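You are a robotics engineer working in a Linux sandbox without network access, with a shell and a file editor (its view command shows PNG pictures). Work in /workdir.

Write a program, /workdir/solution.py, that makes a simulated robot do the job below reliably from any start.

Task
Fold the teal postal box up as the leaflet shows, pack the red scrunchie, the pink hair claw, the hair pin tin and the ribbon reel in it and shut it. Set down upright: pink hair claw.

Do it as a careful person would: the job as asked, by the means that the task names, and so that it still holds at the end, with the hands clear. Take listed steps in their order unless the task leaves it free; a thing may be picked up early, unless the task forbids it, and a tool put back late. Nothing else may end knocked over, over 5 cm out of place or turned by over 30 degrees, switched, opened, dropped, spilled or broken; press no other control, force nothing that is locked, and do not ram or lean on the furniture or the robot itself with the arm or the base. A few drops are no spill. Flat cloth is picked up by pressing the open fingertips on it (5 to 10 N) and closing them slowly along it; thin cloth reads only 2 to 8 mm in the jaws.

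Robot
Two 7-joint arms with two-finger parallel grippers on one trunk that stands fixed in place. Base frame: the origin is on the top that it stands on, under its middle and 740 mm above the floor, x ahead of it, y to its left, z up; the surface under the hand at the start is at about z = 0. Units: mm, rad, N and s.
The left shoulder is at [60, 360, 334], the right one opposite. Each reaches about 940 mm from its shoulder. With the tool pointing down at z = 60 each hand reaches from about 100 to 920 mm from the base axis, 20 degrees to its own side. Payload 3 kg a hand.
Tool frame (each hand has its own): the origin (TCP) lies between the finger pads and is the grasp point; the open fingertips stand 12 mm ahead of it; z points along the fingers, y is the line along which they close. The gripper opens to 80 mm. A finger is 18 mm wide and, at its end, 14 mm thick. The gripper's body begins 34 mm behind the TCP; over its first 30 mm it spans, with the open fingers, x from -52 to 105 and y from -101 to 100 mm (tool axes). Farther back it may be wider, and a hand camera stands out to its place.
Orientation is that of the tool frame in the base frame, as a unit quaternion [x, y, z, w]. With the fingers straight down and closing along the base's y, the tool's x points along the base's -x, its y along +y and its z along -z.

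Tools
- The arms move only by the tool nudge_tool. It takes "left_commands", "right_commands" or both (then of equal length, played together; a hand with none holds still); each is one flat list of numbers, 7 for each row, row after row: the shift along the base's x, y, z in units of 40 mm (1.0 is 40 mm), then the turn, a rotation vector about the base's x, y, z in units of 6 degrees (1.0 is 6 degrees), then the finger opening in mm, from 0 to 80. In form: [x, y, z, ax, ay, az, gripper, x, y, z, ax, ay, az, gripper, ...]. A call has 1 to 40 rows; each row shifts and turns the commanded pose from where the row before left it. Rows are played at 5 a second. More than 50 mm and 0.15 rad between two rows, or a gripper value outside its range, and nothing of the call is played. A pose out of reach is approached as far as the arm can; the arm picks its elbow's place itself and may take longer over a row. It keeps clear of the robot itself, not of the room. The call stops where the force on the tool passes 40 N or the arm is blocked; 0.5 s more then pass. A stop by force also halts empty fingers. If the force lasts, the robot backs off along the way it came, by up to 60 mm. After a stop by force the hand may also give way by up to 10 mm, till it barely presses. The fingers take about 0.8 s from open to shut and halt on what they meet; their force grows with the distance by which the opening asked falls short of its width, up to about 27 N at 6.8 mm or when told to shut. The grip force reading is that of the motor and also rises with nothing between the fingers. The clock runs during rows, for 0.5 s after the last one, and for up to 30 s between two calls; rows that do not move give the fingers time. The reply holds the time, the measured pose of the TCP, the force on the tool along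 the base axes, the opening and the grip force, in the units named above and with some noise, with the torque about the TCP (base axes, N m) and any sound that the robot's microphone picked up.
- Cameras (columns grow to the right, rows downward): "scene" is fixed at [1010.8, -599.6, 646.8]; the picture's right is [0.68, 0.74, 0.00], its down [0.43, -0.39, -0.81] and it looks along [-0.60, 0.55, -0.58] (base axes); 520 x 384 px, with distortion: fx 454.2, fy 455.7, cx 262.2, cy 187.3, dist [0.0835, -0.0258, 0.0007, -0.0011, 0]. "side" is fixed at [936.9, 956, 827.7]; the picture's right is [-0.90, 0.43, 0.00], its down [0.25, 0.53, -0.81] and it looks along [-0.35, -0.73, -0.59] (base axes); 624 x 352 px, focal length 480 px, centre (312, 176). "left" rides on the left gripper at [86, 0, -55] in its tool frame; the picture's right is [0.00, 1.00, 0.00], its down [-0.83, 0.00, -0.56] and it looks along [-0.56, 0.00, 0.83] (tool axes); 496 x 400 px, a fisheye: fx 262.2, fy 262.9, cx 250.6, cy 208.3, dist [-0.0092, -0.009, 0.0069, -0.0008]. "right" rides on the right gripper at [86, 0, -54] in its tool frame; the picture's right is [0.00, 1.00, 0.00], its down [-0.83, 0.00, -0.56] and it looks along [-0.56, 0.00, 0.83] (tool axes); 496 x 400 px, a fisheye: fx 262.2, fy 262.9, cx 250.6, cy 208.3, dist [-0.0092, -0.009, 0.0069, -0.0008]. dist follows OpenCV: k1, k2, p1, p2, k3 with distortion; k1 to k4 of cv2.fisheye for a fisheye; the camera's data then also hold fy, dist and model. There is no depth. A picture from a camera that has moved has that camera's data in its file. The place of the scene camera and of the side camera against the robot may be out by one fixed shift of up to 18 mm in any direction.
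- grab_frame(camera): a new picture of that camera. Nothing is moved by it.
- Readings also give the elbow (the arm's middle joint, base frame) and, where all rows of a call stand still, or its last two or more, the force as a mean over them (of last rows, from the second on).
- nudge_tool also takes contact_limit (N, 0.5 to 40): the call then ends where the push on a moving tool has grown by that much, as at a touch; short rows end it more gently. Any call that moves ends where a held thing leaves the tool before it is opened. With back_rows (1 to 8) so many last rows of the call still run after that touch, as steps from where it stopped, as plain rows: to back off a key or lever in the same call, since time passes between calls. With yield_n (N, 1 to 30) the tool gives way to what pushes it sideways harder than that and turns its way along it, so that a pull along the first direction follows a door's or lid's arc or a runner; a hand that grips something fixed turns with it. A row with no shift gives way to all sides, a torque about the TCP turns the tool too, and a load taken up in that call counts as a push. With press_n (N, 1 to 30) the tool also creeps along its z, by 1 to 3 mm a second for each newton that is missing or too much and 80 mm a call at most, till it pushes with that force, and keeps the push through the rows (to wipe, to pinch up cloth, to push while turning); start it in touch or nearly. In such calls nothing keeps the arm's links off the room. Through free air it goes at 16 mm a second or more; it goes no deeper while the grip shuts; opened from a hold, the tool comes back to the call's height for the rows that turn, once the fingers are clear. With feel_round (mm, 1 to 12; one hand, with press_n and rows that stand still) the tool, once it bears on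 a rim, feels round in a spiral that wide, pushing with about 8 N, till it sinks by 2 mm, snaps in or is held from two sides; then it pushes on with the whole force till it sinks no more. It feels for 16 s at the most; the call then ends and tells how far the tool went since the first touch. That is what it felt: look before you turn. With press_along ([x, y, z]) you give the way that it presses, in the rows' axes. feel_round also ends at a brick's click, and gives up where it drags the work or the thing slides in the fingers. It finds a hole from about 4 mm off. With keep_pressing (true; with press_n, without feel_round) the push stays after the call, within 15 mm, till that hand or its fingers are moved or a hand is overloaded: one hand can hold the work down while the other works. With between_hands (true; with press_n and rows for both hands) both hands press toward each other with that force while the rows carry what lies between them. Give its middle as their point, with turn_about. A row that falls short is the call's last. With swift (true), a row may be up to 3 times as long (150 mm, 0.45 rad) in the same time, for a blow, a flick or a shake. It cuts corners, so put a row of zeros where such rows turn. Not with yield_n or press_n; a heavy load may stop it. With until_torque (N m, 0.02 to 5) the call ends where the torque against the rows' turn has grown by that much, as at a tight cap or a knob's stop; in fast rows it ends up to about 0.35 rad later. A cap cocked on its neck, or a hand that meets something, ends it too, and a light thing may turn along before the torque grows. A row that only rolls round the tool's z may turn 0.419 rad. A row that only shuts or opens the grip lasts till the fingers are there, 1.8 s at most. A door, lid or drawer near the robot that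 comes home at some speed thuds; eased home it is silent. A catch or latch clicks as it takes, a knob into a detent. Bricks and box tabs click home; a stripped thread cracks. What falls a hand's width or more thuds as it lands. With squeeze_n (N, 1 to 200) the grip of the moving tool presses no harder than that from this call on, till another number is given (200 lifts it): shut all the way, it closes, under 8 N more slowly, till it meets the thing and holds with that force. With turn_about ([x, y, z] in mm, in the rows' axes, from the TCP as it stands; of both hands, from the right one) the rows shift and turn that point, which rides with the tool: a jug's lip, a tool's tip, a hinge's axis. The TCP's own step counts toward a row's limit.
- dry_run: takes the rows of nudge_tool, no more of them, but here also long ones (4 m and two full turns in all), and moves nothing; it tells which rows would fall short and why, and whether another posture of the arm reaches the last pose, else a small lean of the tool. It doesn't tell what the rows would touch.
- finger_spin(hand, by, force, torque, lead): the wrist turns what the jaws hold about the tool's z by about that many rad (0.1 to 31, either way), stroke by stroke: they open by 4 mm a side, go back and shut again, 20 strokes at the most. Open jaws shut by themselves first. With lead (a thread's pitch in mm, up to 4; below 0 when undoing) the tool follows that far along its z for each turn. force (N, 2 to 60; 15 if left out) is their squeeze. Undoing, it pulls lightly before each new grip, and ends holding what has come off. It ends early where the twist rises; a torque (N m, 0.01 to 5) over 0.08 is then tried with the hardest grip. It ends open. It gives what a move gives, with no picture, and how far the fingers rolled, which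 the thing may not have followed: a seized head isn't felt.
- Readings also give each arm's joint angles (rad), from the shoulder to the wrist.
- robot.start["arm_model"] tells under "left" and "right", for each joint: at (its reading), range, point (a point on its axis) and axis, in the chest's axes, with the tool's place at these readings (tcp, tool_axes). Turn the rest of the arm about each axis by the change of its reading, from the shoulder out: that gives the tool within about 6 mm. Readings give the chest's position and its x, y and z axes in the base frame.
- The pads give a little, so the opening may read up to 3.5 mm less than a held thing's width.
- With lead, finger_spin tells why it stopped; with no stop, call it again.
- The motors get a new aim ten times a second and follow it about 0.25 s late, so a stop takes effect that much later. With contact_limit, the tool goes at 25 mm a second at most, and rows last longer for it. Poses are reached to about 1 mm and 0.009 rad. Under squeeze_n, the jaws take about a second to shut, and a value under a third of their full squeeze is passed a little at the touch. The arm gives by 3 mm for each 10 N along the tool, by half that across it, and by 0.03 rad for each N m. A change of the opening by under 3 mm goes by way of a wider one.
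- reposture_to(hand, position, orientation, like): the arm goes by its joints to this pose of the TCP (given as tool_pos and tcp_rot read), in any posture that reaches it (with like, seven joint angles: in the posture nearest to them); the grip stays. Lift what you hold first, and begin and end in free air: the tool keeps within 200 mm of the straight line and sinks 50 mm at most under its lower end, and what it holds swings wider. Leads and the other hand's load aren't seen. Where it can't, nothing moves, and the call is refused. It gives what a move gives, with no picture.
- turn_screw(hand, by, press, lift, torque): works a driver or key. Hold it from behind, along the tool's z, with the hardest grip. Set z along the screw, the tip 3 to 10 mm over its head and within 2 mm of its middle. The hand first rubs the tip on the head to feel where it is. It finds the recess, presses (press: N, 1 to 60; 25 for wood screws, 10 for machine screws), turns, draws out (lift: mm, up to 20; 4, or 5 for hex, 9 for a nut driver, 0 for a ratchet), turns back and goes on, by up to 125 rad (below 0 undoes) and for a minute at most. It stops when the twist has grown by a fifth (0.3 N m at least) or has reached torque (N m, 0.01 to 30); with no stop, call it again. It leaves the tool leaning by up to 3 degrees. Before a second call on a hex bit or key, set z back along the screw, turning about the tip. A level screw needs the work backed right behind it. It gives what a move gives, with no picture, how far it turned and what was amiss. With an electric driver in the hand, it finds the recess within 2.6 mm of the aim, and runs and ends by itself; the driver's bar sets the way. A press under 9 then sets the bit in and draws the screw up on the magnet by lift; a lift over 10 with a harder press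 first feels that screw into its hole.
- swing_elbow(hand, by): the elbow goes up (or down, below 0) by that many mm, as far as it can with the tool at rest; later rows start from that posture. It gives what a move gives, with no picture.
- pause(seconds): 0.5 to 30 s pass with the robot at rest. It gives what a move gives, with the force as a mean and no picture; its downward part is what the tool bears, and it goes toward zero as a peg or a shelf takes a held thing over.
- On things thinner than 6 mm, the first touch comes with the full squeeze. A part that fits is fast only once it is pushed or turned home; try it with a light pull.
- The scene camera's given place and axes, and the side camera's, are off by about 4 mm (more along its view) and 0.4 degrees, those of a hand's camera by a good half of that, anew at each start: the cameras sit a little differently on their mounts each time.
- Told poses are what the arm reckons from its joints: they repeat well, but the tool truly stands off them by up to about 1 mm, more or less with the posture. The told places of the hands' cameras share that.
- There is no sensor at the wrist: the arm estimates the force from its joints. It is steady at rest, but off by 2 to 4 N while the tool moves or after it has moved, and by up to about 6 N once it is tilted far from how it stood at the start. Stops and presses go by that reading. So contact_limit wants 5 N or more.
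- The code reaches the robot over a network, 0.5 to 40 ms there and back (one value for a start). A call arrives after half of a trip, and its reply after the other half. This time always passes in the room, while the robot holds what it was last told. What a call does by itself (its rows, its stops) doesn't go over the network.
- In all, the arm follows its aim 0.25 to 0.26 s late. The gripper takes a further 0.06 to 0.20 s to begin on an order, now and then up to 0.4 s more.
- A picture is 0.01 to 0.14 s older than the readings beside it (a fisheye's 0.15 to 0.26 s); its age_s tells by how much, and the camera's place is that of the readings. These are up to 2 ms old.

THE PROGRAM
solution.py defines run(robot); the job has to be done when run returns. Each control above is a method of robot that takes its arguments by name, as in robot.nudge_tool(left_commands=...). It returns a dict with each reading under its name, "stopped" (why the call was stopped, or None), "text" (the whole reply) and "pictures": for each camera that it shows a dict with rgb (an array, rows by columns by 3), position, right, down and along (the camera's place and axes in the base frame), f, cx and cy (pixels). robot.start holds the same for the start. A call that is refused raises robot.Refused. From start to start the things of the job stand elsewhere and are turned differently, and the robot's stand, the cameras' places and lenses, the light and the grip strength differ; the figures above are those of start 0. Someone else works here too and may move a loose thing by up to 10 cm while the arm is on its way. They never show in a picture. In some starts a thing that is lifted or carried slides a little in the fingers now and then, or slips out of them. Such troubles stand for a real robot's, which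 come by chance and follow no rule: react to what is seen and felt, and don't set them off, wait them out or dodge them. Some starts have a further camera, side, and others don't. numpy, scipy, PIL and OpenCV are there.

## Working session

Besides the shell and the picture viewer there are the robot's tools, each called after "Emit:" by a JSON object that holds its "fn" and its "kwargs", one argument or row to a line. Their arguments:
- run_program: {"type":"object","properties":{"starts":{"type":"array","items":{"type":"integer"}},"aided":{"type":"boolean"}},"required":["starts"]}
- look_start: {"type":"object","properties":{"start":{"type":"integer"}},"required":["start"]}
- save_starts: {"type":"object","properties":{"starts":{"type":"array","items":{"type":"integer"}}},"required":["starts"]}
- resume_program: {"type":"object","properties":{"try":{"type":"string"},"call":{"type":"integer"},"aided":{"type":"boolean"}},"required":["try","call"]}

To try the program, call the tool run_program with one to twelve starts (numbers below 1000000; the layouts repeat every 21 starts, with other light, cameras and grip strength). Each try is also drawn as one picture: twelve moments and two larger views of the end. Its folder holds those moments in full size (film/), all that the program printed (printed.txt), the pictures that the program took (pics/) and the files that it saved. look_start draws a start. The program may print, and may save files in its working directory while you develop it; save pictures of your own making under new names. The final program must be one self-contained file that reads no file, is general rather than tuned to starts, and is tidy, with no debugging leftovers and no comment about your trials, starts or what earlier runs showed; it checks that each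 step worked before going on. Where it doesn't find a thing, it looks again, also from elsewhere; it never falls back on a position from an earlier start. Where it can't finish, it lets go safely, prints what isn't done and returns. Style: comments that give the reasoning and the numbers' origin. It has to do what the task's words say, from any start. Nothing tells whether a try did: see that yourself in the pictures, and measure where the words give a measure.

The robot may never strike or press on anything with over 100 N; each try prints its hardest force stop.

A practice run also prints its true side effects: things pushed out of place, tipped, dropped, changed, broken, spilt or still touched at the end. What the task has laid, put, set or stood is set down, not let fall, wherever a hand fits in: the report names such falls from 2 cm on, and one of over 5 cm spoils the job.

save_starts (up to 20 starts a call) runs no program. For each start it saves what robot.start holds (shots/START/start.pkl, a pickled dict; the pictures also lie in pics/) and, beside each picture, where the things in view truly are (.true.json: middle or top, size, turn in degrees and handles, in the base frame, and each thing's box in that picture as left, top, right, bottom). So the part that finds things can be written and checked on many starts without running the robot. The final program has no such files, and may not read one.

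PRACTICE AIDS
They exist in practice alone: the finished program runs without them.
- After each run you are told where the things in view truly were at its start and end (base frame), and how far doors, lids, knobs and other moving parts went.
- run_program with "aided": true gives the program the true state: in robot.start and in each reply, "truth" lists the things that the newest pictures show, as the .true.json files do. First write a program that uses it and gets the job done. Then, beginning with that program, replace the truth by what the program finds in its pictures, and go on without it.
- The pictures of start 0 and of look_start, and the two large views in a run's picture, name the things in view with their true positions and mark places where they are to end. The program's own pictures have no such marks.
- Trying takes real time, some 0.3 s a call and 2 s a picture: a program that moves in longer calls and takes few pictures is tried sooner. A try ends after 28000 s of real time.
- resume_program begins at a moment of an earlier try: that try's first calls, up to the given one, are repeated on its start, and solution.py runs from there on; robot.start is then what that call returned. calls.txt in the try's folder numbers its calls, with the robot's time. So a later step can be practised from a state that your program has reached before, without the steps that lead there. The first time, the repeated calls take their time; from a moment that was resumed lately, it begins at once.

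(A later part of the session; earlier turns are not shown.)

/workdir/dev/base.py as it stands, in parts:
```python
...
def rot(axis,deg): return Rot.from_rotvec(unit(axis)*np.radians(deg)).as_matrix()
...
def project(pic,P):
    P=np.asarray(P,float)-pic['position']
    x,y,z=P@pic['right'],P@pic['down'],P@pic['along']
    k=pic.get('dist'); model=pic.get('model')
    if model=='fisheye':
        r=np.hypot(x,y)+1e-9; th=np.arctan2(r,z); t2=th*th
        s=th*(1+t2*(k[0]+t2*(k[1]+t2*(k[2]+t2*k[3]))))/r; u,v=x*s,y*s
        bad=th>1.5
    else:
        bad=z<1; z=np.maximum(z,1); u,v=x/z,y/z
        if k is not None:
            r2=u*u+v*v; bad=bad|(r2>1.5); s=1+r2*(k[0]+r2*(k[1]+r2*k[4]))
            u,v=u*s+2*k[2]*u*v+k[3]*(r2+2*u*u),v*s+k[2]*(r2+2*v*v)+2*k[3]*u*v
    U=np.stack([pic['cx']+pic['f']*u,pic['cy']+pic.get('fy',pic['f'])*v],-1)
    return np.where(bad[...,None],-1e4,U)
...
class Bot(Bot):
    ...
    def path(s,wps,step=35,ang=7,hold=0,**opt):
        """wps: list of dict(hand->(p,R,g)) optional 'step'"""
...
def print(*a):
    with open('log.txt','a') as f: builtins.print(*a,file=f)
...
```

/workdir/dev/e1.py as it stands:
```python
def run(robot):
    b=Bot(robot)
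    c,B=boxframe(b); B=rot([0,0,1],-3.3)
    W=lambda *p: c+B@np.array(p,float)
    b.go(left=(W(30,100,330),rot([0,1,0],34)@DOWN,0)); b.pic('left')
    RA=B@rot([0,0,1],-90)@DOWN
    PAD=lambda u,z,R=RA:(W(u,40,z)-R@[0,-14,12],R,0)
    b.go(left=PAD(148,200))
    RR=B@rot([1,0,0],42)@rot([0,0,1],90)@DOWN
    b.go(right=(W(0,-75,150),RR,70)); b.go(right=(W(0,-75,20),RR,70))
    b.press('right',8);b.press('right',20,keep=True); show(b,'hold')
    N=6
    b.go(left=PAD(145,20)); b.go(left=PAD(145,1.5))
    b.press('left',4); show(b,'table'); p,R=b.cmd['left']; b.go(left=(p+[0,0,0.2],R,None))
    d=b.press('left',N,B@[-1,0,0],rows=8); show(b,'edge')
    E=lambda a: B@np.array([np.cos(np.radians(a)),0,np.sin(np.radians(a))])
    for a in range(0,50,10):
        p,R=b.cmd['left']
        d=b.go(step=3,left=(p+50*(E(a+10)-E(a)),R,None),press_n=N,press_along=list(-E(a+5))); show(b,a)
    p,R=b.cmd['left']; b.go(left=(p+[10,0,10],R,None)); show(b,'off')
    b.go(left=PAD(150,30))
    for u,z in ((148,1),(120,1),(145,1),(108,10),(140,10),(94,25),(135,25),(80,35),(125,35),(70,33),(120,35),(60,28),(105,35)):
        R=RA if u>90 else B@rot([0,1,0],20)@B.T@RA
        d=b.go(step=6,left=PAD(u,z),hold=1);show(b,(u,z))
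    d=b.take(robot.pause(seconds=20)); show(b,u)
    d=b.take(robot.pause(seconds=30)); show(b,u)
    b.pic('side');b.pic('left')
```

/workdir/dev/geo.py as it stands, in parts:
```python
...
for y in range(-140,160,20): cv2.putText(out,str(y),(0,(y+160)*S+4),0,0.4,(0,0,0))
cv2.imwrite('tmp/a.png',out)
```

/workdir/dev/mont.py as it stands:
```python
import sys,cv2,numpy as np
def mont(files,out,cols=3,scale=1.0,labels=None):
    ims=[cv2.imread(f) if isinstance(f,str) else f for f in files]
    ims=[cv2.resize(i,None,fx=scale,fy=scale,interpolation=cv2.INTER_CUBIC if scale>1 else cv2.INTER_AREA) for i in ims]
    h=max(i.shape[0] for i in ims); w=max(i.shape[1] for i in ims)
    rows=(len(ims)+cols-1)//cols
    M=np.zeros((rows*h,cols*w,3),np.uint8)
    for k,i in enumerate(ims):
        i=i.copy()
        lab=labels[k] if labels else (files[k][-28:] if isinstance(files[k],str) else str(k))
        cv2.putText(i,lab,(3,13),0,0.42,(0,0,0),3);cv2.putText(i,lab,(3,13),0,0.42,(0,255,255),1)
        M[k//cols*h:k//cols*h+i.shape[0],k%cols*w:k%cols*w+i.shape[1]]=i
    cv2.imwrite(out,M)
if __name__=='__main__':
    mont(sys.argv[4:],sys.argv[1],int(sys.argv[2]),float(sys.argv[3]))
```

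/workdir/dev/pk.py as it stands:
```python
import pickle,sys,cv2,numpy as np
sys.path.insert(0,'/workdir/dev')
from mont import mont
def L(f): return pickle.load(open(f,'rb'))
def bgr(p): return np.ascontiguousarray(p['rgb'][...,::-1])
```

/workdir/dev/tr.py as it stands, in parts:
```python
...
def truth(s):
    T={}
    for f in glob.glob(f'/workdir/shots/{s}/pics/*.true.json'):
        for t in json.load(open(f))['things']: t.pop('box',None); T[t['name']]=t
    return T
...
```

```bash
cd /workdir; cat > dev/ov.py <<'E'
import sys; sys.path.insert(0,'dev')
from pk import *; from base import *
ims=[]
for i,(a,bx,off) in ((3,(1,2,-20)),(4,(0,2,0)),(0,(0,2,0))):
    p=L(f'runs/004_start0/f{i}.pkl'); P,R=L(f'runs/004_start0/p{i}.pkl')
    S=2.2
    A,Z=np.meshgrid(np.arange(-140,160,1/S),np.arange(-300,30,1/S))
    Q=np.zeros(A.shape+(3,)); Q[...,a]=A; Q[...,2]=Z; Q[...,1-a]=off
    m=project(p,P+Q@R.T).astype(np.float32); im=cv2.remap(bgr(p),m[...,0],m[...,1],cv2.INTER_CUBIC)
    print(R.T@(p['position']-P))
    for x in range(-120,160,20):
        cv2.putText(im,str(x),(int((x+140)*S)-12,28),0,0.35,(0,0,255))
        for z in range(-280,30,20): cv2.circle(im,(int((x+140)*S),int((z+300)*S)),1,(0,0,255),-1)
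    for z in range(-280,30,20): cv2.putText(im,str(z),(0,int((z+300)*S)),0,0.35,(0,0,255))
    ims.append(im)
mont(ims,'tmp/a.png',3)
E
python3 dev/ov.py
sed -i 's/RR=B@rot(\[1,0,0\],42)@rot(\[0,0,1\],90)@DOWN/RR=B@rot([1,0,0],42)@rot([0,0,1],-90)@DOWN/; s/W(0,-75,/W(35,-60,/g' dev/e1.py; cat dev/base.py dev/e1.py > solution.py
```

```text
(no output)
```

View /workdir/tmp/a.png

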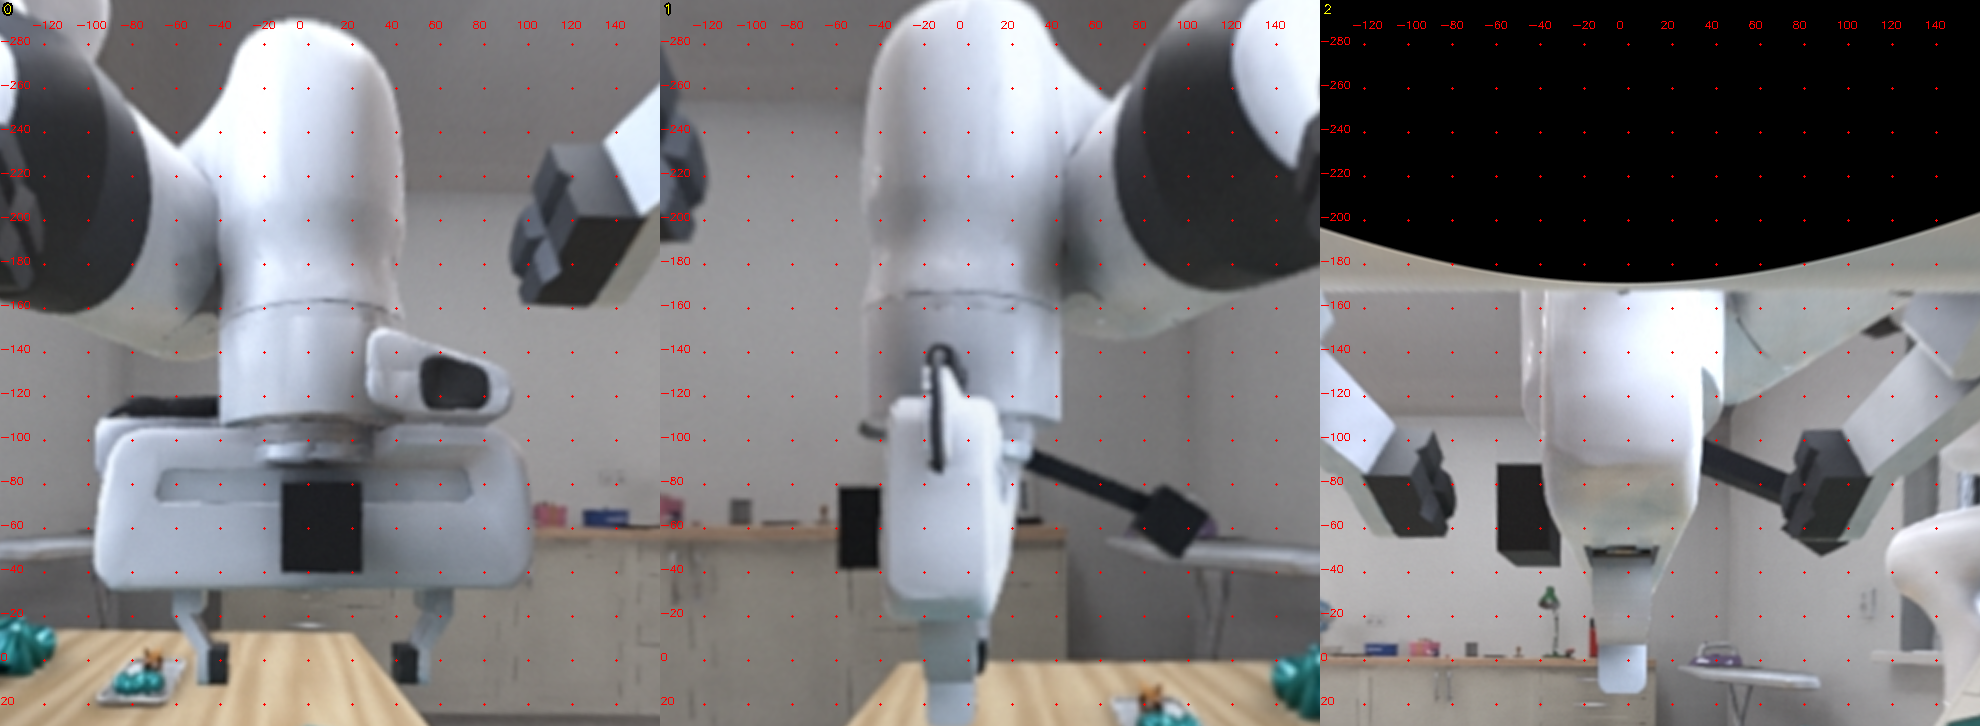

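Emit:
{"fn": "run_program", "kwargs": {
  "starts": [3],
  "aided": true
}}

```text
start 3: the program ran to its end; ended at 108 s after 36 calls; force stops 0; side effects: post box is still touched; picture: runs/012_start3/film.png
truly, at the start (base frame, mm): teal postal box middle [458.0, 33.0, 2.0], turned -3.0 degrees; red scrunchie middle [471.0, -222.0, 14.0], its own corners [[495.0, -237.0, 14.0], [489.0, -201.0, 13.0], [445.0, -207.0, 13.0], [449.0, -241.0, 14.0]], 72% lying open; teal postal box inside top [459.0, 35.0, 3.0], turned -3.0 degrees; pink hair claw middle [478.0, -304.0, 19.0], turned 95.0 degrees; hair pin tin middle [388.0, -312.0, 14.0], turned 95.0 degrees; ribbon reel middle [381.0, -231.0, 15.0], turned 95.0 degrees; teal postal box right side middle [574.0, 27.0, 2.0], turned to 0.0 degrees (shut 90.0, open 0.0); teal postal box right back ear middle [581.0, 147.0, 2.0], turned to 0.0 degrees (shut 90.0, open 0.0); teal postal box right front ear middle [567.0, -96.0, 2.0], turned to -0.0 degrees (shut 90.0, open 0.0); order tray middle [429.0, -267.0, 6.0], turned 95.0 degrees; teal postal box back wall middle [465.0, 154.0, 2.0], turned to -0.0 degrees (shut 90.0, open 0.0); teal postal box front wall middle [452.0, -88.0, 2.0], turned to -0.0 degrees (shut 90.0, open 0.0); teal postal box wall top middle [450.0, -116.0, 2.0], turned to -0.0 degrees (shut 90.0, open 0.0); teal postal box right lid wing middle [578.0, 267.0, 2.0], turned to 0.0 degrees (shut 90.0, open 0.0); teal postal box inner wall middle [448.0, -143.0, 2.0], turned to 0.0 degrees (shut 90.0, open 0.0); teal postal box lid middle [472.0, 270.0, 2.0], turned to 0.0 degrees (shut 90.0, open 0.0)
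truly, at the end (base frame, mm): teal postal box middle [452.0, 29.0, 2.0], turned 1.0 degrees; red scrunchie middle [471.0, -222.0, 14.0], its own corners [[495.0, -237.0, 14.0], [489.0, -201.0, 13.0], [445.0, -207.0, 13.0], [449.0, -241.0, 14.0]], 72% lying open; teal postal box inside top [452.0, 31.0, 3.0], turned 1.0 degrees; pink hair claw middle [478.0, -304.0, 19.0], turned 95.0 degrees; hair pin tin middle [388.0, -312.0, 14.0], turned 95.0 degrees; ribbon reel middle [381.0, -231.0, 15.0], turned 95.0 degrees; teal postal box right side middle [568.0, 32.0, 2.0], turned to 0.5 degrees (shut 90.0, open 0.0); teal postal box front wall middle [455.0, -92.0, 2.0], turned to 0.0 degrees (shut 90.0, open 0.0); teal postal box right back ear middle [565.0, 153.0, 2.0], turned to 0.0 degrees (shut 90.0, open 0.0); teal postal box wall top middle [455.0, -120.0, 2.0], turned to -0.0 degrees (shut 90.0, open 0.0); teal postal box right front ear middle [571.0, -90.0, 2.0], turned to 0.0 degrees (shut 90.0, open 0.0); teal postal box inner wall middle [456.0, -147.0, 2.0], turned to -0.0 degrees (shut 90.0, open 0.0); teal postal box back wall middle [449.0, 150.0, 2.0], turned to 0.0 degrees (shut 90.0, open 0.0); teal postal box left side middle [335.0, 26.0, 2.0], turned to 0.1 degrees (shut 90.0, open 0.0); teal postal box left front ear middle [339.0, -96.0, 2.0], turned to 0.0 degrees (shut 90.0, open 0.0); teal postal box right lid wing middle [552.0, 272.0, 2.0], turned to 0.0 degrees (shut 90.0, open 0.0)
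truly, parts that move: teal postal box right side turns from 90 (shut) to 0 (open) degrees: 0 at the start, 0 to 8.4 on the way, 0.5 at the end; teal postal box right back ear turns from 90 (shut) to 0 (open) degrees: 0 at the start, 0 to 0 on the way, 0 at the end; teal postal box right front ear turns from 90 (shut) to 0 (open) degrees: -0 at the start, -0 to -0 on the way, 0 at the end; teal postal box back wall turns from 90 (shut) to 0 (open) degrees: -0 at the start, -0 to -0 on the way, 0 at the end; teal postal box front wall turns from 90 (shut) to 0 (open) degrees: -0 at the start, -0 to -0 on the way, 0 at the end; teal postal box wall top turns from 90 (shut) to 0 (open) degrees: -0 at the start, -0 to -0 on the way, -0 at the end; teal postal box right lid wing turns from 90 (shut) to 0 (open) degrees: 0 at the start, 0 to 0 on the way, 0 at the end; teal postal box inner wall turns from 90 (shut) to 0 (open) degrees: 0 at the start, 0 to 0 on the way, -0 at the end
```

```bash
cd /workdir; dev/log | grep -v '^right\|^chest' | sed 's/ R \[.*//; s/\.0,/,/g' | cut -c1-110
```

```text
hold t13 box [459, 33, 2.0] -3.0 0  | L [622.5  63.4 212.5] [-0.1 -2.3  0.8]
table t18 box [459, 33, 2.0] -3.0 0  | L [619.6  63.7  12.5] [ 0.6 -2.9  4.1]
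edge t20 box [459, 33, 2.0] -3.0 0  | L [615.4  63.8  12.5] [ 3.4 -0.7  3.6]
0 t21 box [459, 33, 2.0] -3.0 0 RS8 | L [613.5  64.1  19.9] [ 5.9 -3.6 -3.9]
10 t22 box [458, 34, 2.0] -3.0 0  | L [609.8  63.6  28.2] [ 0.8 -0.9  0.3]
20 t24 box [458, 34, 2.0] -3.0 0  | L [601.3  63.9  34.2] [ 1.2 -1.6  0. ]
30 t25 box [458, 34, 2.0] -3.0 0  | L [592.8  65.3  38.9] [ 3.2 -4.1  0.3]
40 t26 box [458, 34, 2.0] -3.0 0  | L [583.4  65.1  42.1] [ 2.2 -4.8  0.9]
off t27 box [458, 34, 2.0] -3.0 0  | L [593.9  65.3  52. ] [-1.4 -3.   0.1]
(148, 1) t29 box [458, 34, 2.0] -3.0 0  | L [622.4  63.6  13.7] [ 2.5 -1.4  1.2]
(120, 1) t31 box [449, 28, 2.0] 2.0 0 RS2 | L [600.4  70.1  15.4] [15.6  5.2  1. ]
(145, 1) t32 box [450, 29, 2.0] 2.0 0  | L [619.3  64.   13.5] [-0.2 -2.   0.2]
(108, 10) t35 box [450, 29, 2.0] 1.0 0  | L [582.1  66.3  22.5] [ 2.4 -3.3 -0.9]
(140, 10) t36 box [450, 29, 2.0] 1.0 0  | L [614.2  64.7  22.3] [-1.1 -2.3  0.1]
(94, 25) t39 box [450, 29, 2.0] 1.0 0  | L [568.   67.   38.1] [ 0.3 -0.4 -0.2]
(135, 25) t41 box [450, 29, 2.0] 1.0 0  | L [608.7  65.   37.7] [ 0.2 -2.  -0.1]
(80, 35) t44 box [451, 29, 2.0] 1.0 0  | L [553.6  67.8  47.9] [ 1.8 -2.9  0.2]
(125, 35) t46 box [451, 29, 2.0] 1.0 0  | L [598.3  65.4  47.6] [-0.6  0.  -0.2]
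(70, 33) t49 box [451, 29, 2.0] 1.0 0  | L [543.4  67.9  45.3] [ 1.1 -0.3 -1.2]
(120, 35) t51 box [451, 29, 2.0] 1.0 0  | L [592.7  65.8  47.8] [ 1.5 -1.8  1.2]
(60, 28) t54 box [451, 29, 2.0] 1.0 0  | L [534.1  69.3  40.8] [ 2.8 -2.1  0.2]
(105, 35) t57 box [451, 29, 2.0] 1.0 0  | L [578.3  67.1  47.9] [-0.3 -3.6  1.3]
105 t77 box [451, 29, 2.0] 1.0 0  | L [578.9  66.3  48. ] [-0.1 -2.6  3.4]
105 t108 box [452, 29, 2.0] 1.0 0  | L [578.9  66.3  48. ] [ 1.  -0.9  0.4]
```

```bash
cd /workdir; sed -i 's/    N=6/    N=12/; s/W(u,40,z)/W(u,0,z)/; s/W(35,-60,/W(-10,-40,/g' dev/e1.py; cat dev/base.py dev/e1.py > solution.py
```

```text
(no output)
```

Emit:
{"fn": "run_program", "kwargs": {
  "starts": [3],
  "aided": true
}}

```text
start 3: the program ran to its end; ended at 108 s after 36 calls; force stops 1, the hardest at 40 N; side effects: post box is still touched; picture: runs/013_start3/film.png
truly, at the start (base frame, mm): teal postal box middle [458.0, 33.0, 2.0], turned -3.0 degrees; red scrunchie middle [471.0, -222.0, 14.0], its own corners [[495.0, -237.0, 14.0], [489.0, -201.0, 13.0], [445.0, -207.0, 13.0], [449.0, -241.0, 14.0]], 72% lying open; teal postal box inside top [459.0, 35.0, 3.0], turned -3.0 degrees; pink hair claw middle [478.0, -304.0, 19.0], turned 95.0 degrees; hair pin tin middle [388.0, -312.0, 14.0], turned 95.0 degrees; ribbon reel middle [381.0, -231.0, 15.0], turned 95.0 degrees; teal postal box right side middle [574.0, 27.0, 2.0], turned to 0.0 degrees (shut 90.0, open 0.0); teal postal box right back ear middle [581.0, 147.0, 2.0], turned to 0.0 degrees (shut 90.0, open 0.0); teal postal box right front ear middle [567.0, -96.0, 2.0], turned to -0.0 degrees (shut 90.0, open 0.0); order tray middle [429.0, -267.0, 6.0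], turned 95.0 degrees; teal postal box back wall middle [465.0, 154.0, 2.0], turned to -0.0 degrees (shut 90.0, open 0.0); teal postal box front wall middle [452.0, -88.0, 2.0], turned to -0.0 degrees (shut 90.0, open 0.0); teal postal box wall top middle [450.0, -116.0, 2.0], turned to -0.0 degrees (shut 90.0, open 0.0); teal postal box right lid wing middle [578.0, 267.0, 2.0], turned to 0.0 degrees (shut 90.0, open 0.0); teal postal box inner wall middle [448.0, -143.0, 2.0], turned to 0.0 degrees (shut 90.0, open 0.0); teal postal box lid middle [472.0, 270.0, 2.0], turned to 0.0 degrees (shut 90.0, open 0.0)
truly, at the end (base frame, mm): teal postal box middle [420.0, 35.0, 2.0], turned -1.0 degrees; red scrunchie middle [471.0, -222.0, 14.0], its own corners [[495.0, -237.0, 14.0], [489.0, -201.0, 13.0], [445.0, -207.0, 13.0], [449.0, -241.0, 14.0]], 72% lying open; teal postal box inside top [420.0, 37.0, 3.0], turned -1.0 degrees; pink hair claw middle [478.0, -304.0, 19.0], turned 95.0 degrees; hair pin tin middle [388.0, -312.0, 14.0], turned 95.0 degrees; ribbon reel middle [381.0, -231.0, 15.0], turned 95.0 degrees; teal postal box right side middle [534.0, 34.0, 11.0], turned to 22.8 degrees (shut 90.0, open 0.0); teal postal box front wall middle [419.0, -86.0, 2.0], turned to 0.0 degrees (shut 90.0, open 0.0); teal postal box wall top middle [418.0, -114.0, 2.0], turned to -0.0 degrees (shut 90.0, open 0.0); teal postal box right front ear middle [533.0, -88.0, 11.0], turned to -0.0 degrees (shut 90.0, open 0.0); teal postal box inner wall middle [418.0, -141.0, 2.0], turned to -0.0 degrees (shut 90.0, open 0.0); teal postal box right back ear middle [535.0, 155.0, 11.0], turned to 0.0 degrees (shut 90.0, open 0.0); teal postal box left side middle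 [304.0, 37.0, 2.0], turned to 0.2 degrees (shut 90.0, open 0.0); teal postal box left front ear middle [302.0, -86.0, 2.0], turned to 0.5 degrees (shut 90.0, open 0.0); teal postal box back wall middle [421.0, 157.0, 2.0], turned to 0.0 degrees (shut 90.0, open 0.0); teal postal box left back ear middle [305.0, 157.0, 2.0], turned to 0.1 degrees (shut 90.0, open 0.0)
truly, parts that move: teal postal box right side turns from 90 (shut) to 0 (open) degrees: 0 at the start, 0 to 52.7 on the way, 22.8 at the end; teal postal box right back ear turns from 90 (shut) to 0 (open) degrees: 0 at the start, 0 to 0 on the way, 0 at the end; teal postal box right front ear turns from 90 (shut) to 0 (open) degrees: -0 at the start, -0 to -0 on the way, -0 at the end; teal postal box back wall turns from 90 (shut) to 0 (open) degrees: -0 at the start, -0 to 0.1 on the way, 0 at the end; teal postal box front wall turns from 90 (shut) to 0 (open) degrees: -0 at the start, -0 to 0.1 on the way, 0 at the end; teal postal box wall top turns from 90 (shut) to 0 (open) degrees: -0 at the start, -0 to -0 on the way, -0 at the end; teal postal box right lid wing turns from 90 (shut) to 0 (open) degrees: 0 at the start, 0 to 0 on the way, 0 at the end; teal postal box inner wall turns from 90 (shut) to 0 (open) degrees: 0 at the start, 0 to 0 on the way, -0 at the end
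```

```bash
cd /workdir; dev/log | grep -v '^right\|^chest' | sed 's/ R \[.*//; s/\.0,/,/g' | cut -c1-110
```

```text
hold t13 box [459, 33, 2.0] -3.0 0  | L [619.4  22.8 212.9] [ 0.4 -2.4  0.9]
table t18 box [459, 33, 2.0] -3.0 0  | L [616.6  22.9  12.4] [ 1.2 -3.6  4.3]
edge t21 box [458, 33, 2.0] -3.0 0  | L [611.5  24.   12.7] [10.4 -3.1  2.2]
0 t22 box [458, 34, 2.0] -3.0 0 RS8 | L [610.2  24.5  19.7] [ 9.6 -1.2 -3.8]
10 t23 box [458, 34, 2.0] -3.0 0 RS18 | L [607.7  25.2  28. ] [11.6 -1.8 -3.4]
20 t24 box [457, 34, 2.0] -3.0 0 RS30 | L [603.3  25.7  37. ] [13.5 -2.3  0.9]
30 t26 box [457, 34, 2.0] -3.0 0 RS42 | L [598.   25.8  45.1] [12.5 -2.1  2.9]
40 t27 box [457, 34, 2.0] -3.0 0 RS53 | L [591.5  26.   51.7] [10.2 -0.5  4.1]
off t27 box [457, 34, 2.0] -3.0 0 RS22 | L [596.   24.4  58.4] [-0.2 -2.3  2. ]
(148, 1) t30 box [458, 34, 2.0] -3.0 0 RS22 | L [614.9  22.2  12.4] [-4.   0.   8.6]
(120, 1) t32 box [448, 35, 2.0] -2.0 0 RS28 | L [597.3  25.3  18. ] [23.3 -0.7 12.2]
STOP stopped in row 5 (right hand): the force on the tool passed its limit at 40 N (the readings are from afte
(145, 1) t33 box [449, 35, 2.0] -2.0 0 RS21 | L [601.4  23.4  12.5] [ 1.8 -2.2  1.4]
(108, 10) t34 box [432, 36, 2.0] -2.0 0 RS29 | L [579.8  25.6  21.6] [ 4.  -2.2 -0.8]
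(140, 10) t36 box [432, 36, 2.0] -2.0 0 RS23 | L [612.   23.8  21.3] [-1.1 -2.5  0.2]
(94, 25) t39 box [418, 35, 2.0] -1.0 0 RS30 LFE1 | L [565.6  26.7  36.8] [ 2.2  1.2 -1.2]
(135, 25) t41 box [418, 35, 2.0] -1.0 0 RS23 LFE1 | L [606.4  24.5  37.3] [ 0.  -0.9  0.4]
(80, 35) t44 box [418, 35, 2.0] -1.0 0 RS23 LFE1 | L [554.6  28.6  46.5] [10.6 -3.6 -3.6]
(125, 35) t46 box [419, 35, 2.0] -1.0 0 RS23 LFE1 | L [595.8  25.4  46.8] [-1.5  0.5 -0.1]
(70, 33) t49 box [418, 35, 2.0] -1.0 0 RS23 LFE1 | L [547.3  30.5  45.4] [20.2 -1.4 -4.8]
(120, 35) t51 box [419, 35, 2.0] -1.0 0 RS23 LFE1 | L [591.3  25.5  46.8] [ 1.3 -2.   1.1]
(60, 28) t54 box [417, 36, 2.0] -1.0 0 RS23 LFE1 | L [540.5  31.5  41.9] [28.9 -3.1 -2.4]
(105, 35) t57 box [420, 35, 2.0] -1.0 0 RS23 LFE1 | L [575.9  26.3  47.7] [ 1.  -3.1  1.3]
105 t77 box [420, 35, 2.0] -1.0 0 RS23 | L [575.9  26.3  47.7] [ 0.7 -2.7  3.2]
105 t108 box [420, 35, 2.0] -1.0 0 RS23 | L [575.9  26.4  47.7] [ 1.3 -0.5 -0.4]
```

```bash
cd /workdir; mkdir -p src; cat > src/00_core.py <<'E'
import cv2
import numpy as np
from scipy import ndimage
from scipy.optimize import least_squares
from scipy.spatial.transform import Rotation

HANDS = ("left", "right")
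UP = np.array([0.0, 0.0, 1.0])
FINGERS_DOWN = np.diag([-1.0, 1.0, -1.0])
TIP_AHEAD, FINGER_WIDTH, FINGER_THICK, MAX_OPENING = 12.0, 18.0, 14.0, 80.0


class Unfinished(Exception):
    """A step did not work and cannot be mended."""


def unit(v):
    v = np.asarray(v, float)
    return v / np.linalg.norm(v)


def turn(axis, degrees):
    return Rotation.from_rotvec(unit(axis) * np.radians(degrees)).as_matrix()


def sin(degrees):
    return np.sin(np.radians(degrees))


def cos(degrees):
    return np.cos(np.radians(degrees))


def bearing(v):
    return float(np.degrees(np.arctan2(v[1], v[0])))


def wrap(degrees, period=360.0):
    return (degrees + period / 2) % period - period / 2


class Pose:
    """A hand's aim: TCP, spin about the vertical, lean and finger opening.

    Spin 0 has the camera toward the robot. It is never wrapped, so blending two poses turns the wrist the way
    that its last joint allows. The lean is a level vector, in degrees, toward where the wrist tips.
    """

    def __init__(self, tcp, spin, lean=(0, 0), opening=0.0):
        self.tcp = np.array(tcp, float)
        self.spin = float(spin)
        self.lean = np.array(lean[:2], float)
        self.opening = float(opening)
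        tip = Rotation.from_rotvec(np.radians([-self.lean[1], self.lean[0], 0]))
        self.axes = tip.as_matrix() @ turn(UP, self.spin) @ FINGERS_DOWN

    @staticmethod
    def from_axes(tcp, axes, near_spin, opening):
        back = -axes[:, 2]
        level = np.hypot(back[0], back[1])
        lean = back[:2] / max(level, 1e-9) * np.degrees(np.arctan2(level, back[2]))
        rest = Pose(tcp, 0, lean).axes.T @ axes
        return Pose(tcp, near_spin + wrap(-bearing(rest[:, 0]) - near_spin), lean, opening)

    def but(self, shift=(0, 0, 0), z=None, opening=None):
        tcp = self.tcp + shift
        tcp[2] = tcp[2] if z is None else z
        return Pose(tcp, self.spin, self.lean, self.opening if opening is None else opening)

    def blend(self, other, t):
        return Pose(self.tcp + t * (other.tcp - self.tcp), self.spin + t * (other.spin - self.spin),
                    self.lean + t * (other.lean - self.lean), other.opening)

    def tip_corners(self):
        side = self.opening / 2 + FINGER_THICK
        corners = [(x * FINGER_WIDTH / 2, y * side, TIP_AHEAD) for x in (-1, 1) for y in (-1, 1)]
        return self.tcp + np.array(corners) @ self.axes.T

    def tips_at(self, z):
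        """The same pose with the lowest corner of the fingertips at this height."""
        return self.but(UP * (z - self.tip_corners()[:, 2].min()))


class Arms:
    """Plays poses as rows of nudge_tool and keeps the commanded poses, on which the rows build."""

    def __init__(self, robot):
        self.robot = robot
        self.reading = robot.start
        self.aim = {}
        for hand in HANDS:
            self.aim[hand] = Pose((0, 0, 0), 0, opening=np.clip(self.reading[hand + "_grip_width"], 0, MAX_OPENING))
            self.aim[hand] = self.measured(hand)

    def measured(self, hand):
        axes = Rotation.from_quat(self.reading[hand + "_tcp_rot"]).as_matrix()
        return Pose.from_axes(self.reading[hand + "_tool_pos"], axes, self.aim[hand].spin, self.aim[hand].opening)

    def force(self, hand):
        return np.array(self.reading[hand + "_force"])

    def width(self, hand):
        return self.reading[hand + "_grip_width"]

    def play(self, paths, step=35.0, settle=0, **options):
        """Moves each hand through its poses (lists of equal length). Returns whether it got to the end."""
        rows = {hand: [self.aim[hand]] for hand in paths}
        for goals in zip(*paths.values()):
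            legs = [(rows[hand][-1], goal) for hand, goal in zip(paths, goals)]
            # 8 degrees a row stay under the 0.15 rad that a row may turn.
            count = max(max(np.linalg.norm(b.tcp - a.tcp) / step,
                            np.hypot(b.spin - a.spin, np.linalg.norm(b.lean - a.lean)) / 7.0, 1) for a, b in legs)
            count = int(np.ceil(count - 1e-6))
            for hand, (a, b) in zip(paths, legs):
                rows[hand] += [a.blend(b, (i + 1) / count) for i in range(count)]
        for poses in rows.values():
            poses += poses[-1:] * settle
        for first in range(0, len(poses) - 1, 40):
            commands = {}
            for hand in paths:
                part = rows[hand][first:first + 41]
                commands[hand + "_commands"] = [
                    float(x) for a, b in zip(part, part[1:])
                    for x in (*(b.tcp - a.tcp) / 40,
                              *Rotation.from_matrix(b.axes @ a.axes.T).as_rotvec(degrees=True) / 6, b.opening)]
            self.reading = self.robot.nudge_tool(**commands, **options)
            stopped = self.reading["stopped"]
            for hand in paths:
                self.aim[hand] = rows[hand][first:first + 41][-1]
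                if stopped or "press_n" in options:
                    self.aim[hand] = self.measured(hand)
            if stopped:
                return False
        return True

    def move(self, hand, *poses, **options):
        return self.play({hand: poses}, **options)

    def press(self, hand, force, along=-UP, rows=5, **options):
        return self.move(hand, self.aim[hand], settle=rows - 1, press_n=force,
                         press_along=[float(x) for x in along], **options)
E
cat > dev/kin.py <<'E'
import numpy as np
from scipy.spatial.transform import Rotation
def _rod(a,t):
    K=np.array([[0,-a[2],a[1]],[a[2],0,-a[0]],[-a[1],a[0],0]]); return np.eye(3)+np.sin(t)*K+(1-np.cos(t))*K@K
class Kin:
    def __init__(s,start,h):
        m=start['arm_model'][h]; c=np.array(start['chest position'])
        s.q0=np.array(m['at']); s.rng=np.array(m['range']); s.P=np.array(m['point'])+c; s.A=np.array(m['axis']); s.A/=np.linalg.norm(s.A,axis=1)[:,None]
        s.t=np.array(m['tcp'])+c; s.R=Rotation.from_matrix(np.array(m['tool_axes']).T).as_matrix(); s.h=h
    def fk(s,q):
        R=np.eye(3); t=np.zeros(3); P=[];A=[]
        for i in range(7):
            P.append(R@s.P[i]+t); A.append(R@s.A[i]); r=_rod(s.A[i],q[i]-s.q0[i]); t=t+R@(s.P[i]-r@s.P[i]); R=R@r
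        return R@s.t+t,R@s.R,np.array(P),np.array(A)
    def ik(s,q,p,R):
        q=q.copy()
        for it in range(25):
            t,Rt,P,A=s.fk(q); e=np.r_[(p-t)/1000,0.3*Rotation.from_matrix(R@Rt.T).as_rotvec()]
            if np.abs(e).max()<2e-4 and it: break
            J=np.vstack([np.cross(A,(t-P)/1000).T,0.3*A.T]); Ji=J.T@np.linalg.inv(J@J.T+1e-4*np.eye(6))
            z=0.02*(s.q0-q)*(it==0)+0.3*(np.clip(q,s.rng[:,0]+0.15,s.rng[:,1]-0.15)-q)
            dq=Ji@e+(np.eye(7)-Ji@J)@z; q=np.clip(q+dq/max(1,np.abs(dq).max()/0.2),s.rng[:,0],s.rng[:,1])
        return q,np.abs(e).max()*1000
def boxpts(c,h,R=np.eye(3),d=12):
    g=[np.linspace(-x,x,max(2,int(2*x/d)+1)) for x in h]; G=np.stack(np.meshgrid(*g),-1).reshape(-1,3)
    G=G[(np.abs(np.abs(G)-h)<1e-6).sum(1)>=2]; return c+G@R.T
CAMR=_rod([0,1,0],np.radians(-34))
HB=[((0,0,-47),(20,101,13),np.eye(3)),((0,0,-83),(24,101,23),np.eye(3)),((0,0,-85),(31,35,23),np.eye(3)),((-41,0,-65),(11,16,21),np.eye(3)),((93,0,-65),(12,12,12),CAMR),((55,0,-80),(32,5,12),np.eye(3)),((0,-70,-115),(8,31,10),np.eye(3))]
HP=np.vstack([boxpts(np.array(c),np.array(h,float),R) for c,h,R in HB])
def fingers(g): return [((0,s*(g/2+7),3),(9,7,9),np.eye(3)) for s in(-1,1)]+[((0,s*(g/2+16),-26),(10.5,10,8),np.eye(3)) for s in(-1,1)]
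def sdbox(X,c,h,R):
    d=np.abs((X-c)@R)-h; return np.linalg.norm(np.maximum(d,0),axis=-1)+np.minimum(d.max(-1),0)
class Body:
    def __init__(s,kin,q,g):
        t,R,P,A=kin.fk(q); s.t,s.R,s.g=t,R,g
        seg=lambda a,b,r,n:[(*(a+(b-a)*k),r) for k in np.linspace(0,1,n)]
        T=lambda *x:t+R@np.array(x,float)
        S=seg(T(0,0,-145),T(0,0,-245),47,5)+[(*T(-45,45,-128),24),(*T(-58,58,-124),18)]
        fa=P[4]-A[4]*(A[4]@(P[4]-P[3]))
        s6=A[5]*np.sign(A[5]@np.cross(R[:,2],P[6]-P[5]))
        S+=seg(T(0,0,-207),P[5],54,3)+[(*(P[5]-s6*70),58)]+seg(P[5]-s6*70,(P[5]+fa)/2,50,4)+seg((P[5]+fa)/2,fa,62,4)+[(*(P[3]+k*A[3]*50),62) for k in(-1,1)]
        s.nfore=len(S)
        S+=seg(P[2],P[1],68,5)+seg(P[0],P[0]-[0,0,240],75,4)
        s.S=np.array(S); s.H=t+HP@R.T
        s.F=t+np.vstack([boxpts(np.array(c),np.array(h,float),r,9) for c,h,r in fingers(g)])@R.T
        s.X=np.vstack([s.S,np.c_[np.vstack([s.H,s.F]),np.zeros(len(s.H)+len(s.F))]])
        s.M=np.vstack([s.X[:s.nfore],s.X[len(S):]])
    def sd(s,X):
        L=(X[:,:3]-s.t)@s.R
        d=np.min([sdbox(L,np.array(c),np.array(h),r) for c,h,r in HB+fingers(s.g)],0)
        return (np.minimum(d,(np.linalg.norm(X[:,None,:3]-s.S[:,:3],axis=2)-s.S[:,3]).min(1))-X[:,3]).min()
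    def selfd(s):
        X=np.vstack([s.S[:11],s.X[len(s.S):]]); S=s.S[-6:]
        return (np.linalg.norm(X[:,None,:3]-S[:,:3],axis=2)-S[:,3]-X[:,3:]).min()
def leaflet_sd(X,c,yaw):
    R=_rod([0,0,1],np.radians(yaw)); L=(X[:,:3]-[c[0],c[1],0])@R
    n=np.array([0,-0.866,0.5])
    d=np.stack([np.abs(L[:,0])-210,L[:,2]-265,(L-[0,-96.5,0])@n,L[:,1]-96.5],1)
    return (np.hypot(np.maximum(d[:,0],0),np.maximum(d[:,1:].max(1),0))+np.minimum(d.max(1),0)-X[:,3]).min()
E
python3 - <<'E'
import sys; sys.path.insert(0,'dev')
from pk import *; from base import *; from tr import truth; from kin import *
ims=[]
for s,cam in ((18,'side'),(10,'side'),(2,'scene'),(8,'side')):
    d=L(f'shots/{s}/start.pkl'); p=d['pictures'][cam]; im=cv2.resize(bgr(p),None,fx=1.5,fy=1.5)
    for h in HANDS:
        k=Kin(d,h); b=Body(k,k.q0,80)
        for x in b.X:
            u=project(p,x[:3])*1.5; r=x[3]*p['f']/max(1,(x[:3]-p['position'])@p['along'])*1.5
            if u[0]>-1000: cv2.circle(im,tuple(u.astype(int)),int(r),(0,0,255),1)
    t=truth(s)['box leaflet']; R=rot([0,0,1],t['yaw'])
    for x in(-210,210):
        for y,z in ((-96.5,0),(56.5,265),(96.5,0)):
            cv2.circle(im,tuple((project(p,np.array([*t['centre'][:2],0])+R@[x,y,z])*1.5).astype(int)),3,(0,255,0),-1)
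    ims.append(im)
mont(ims,'tmp/a.png',2)
E
```

```text
(no output)
```

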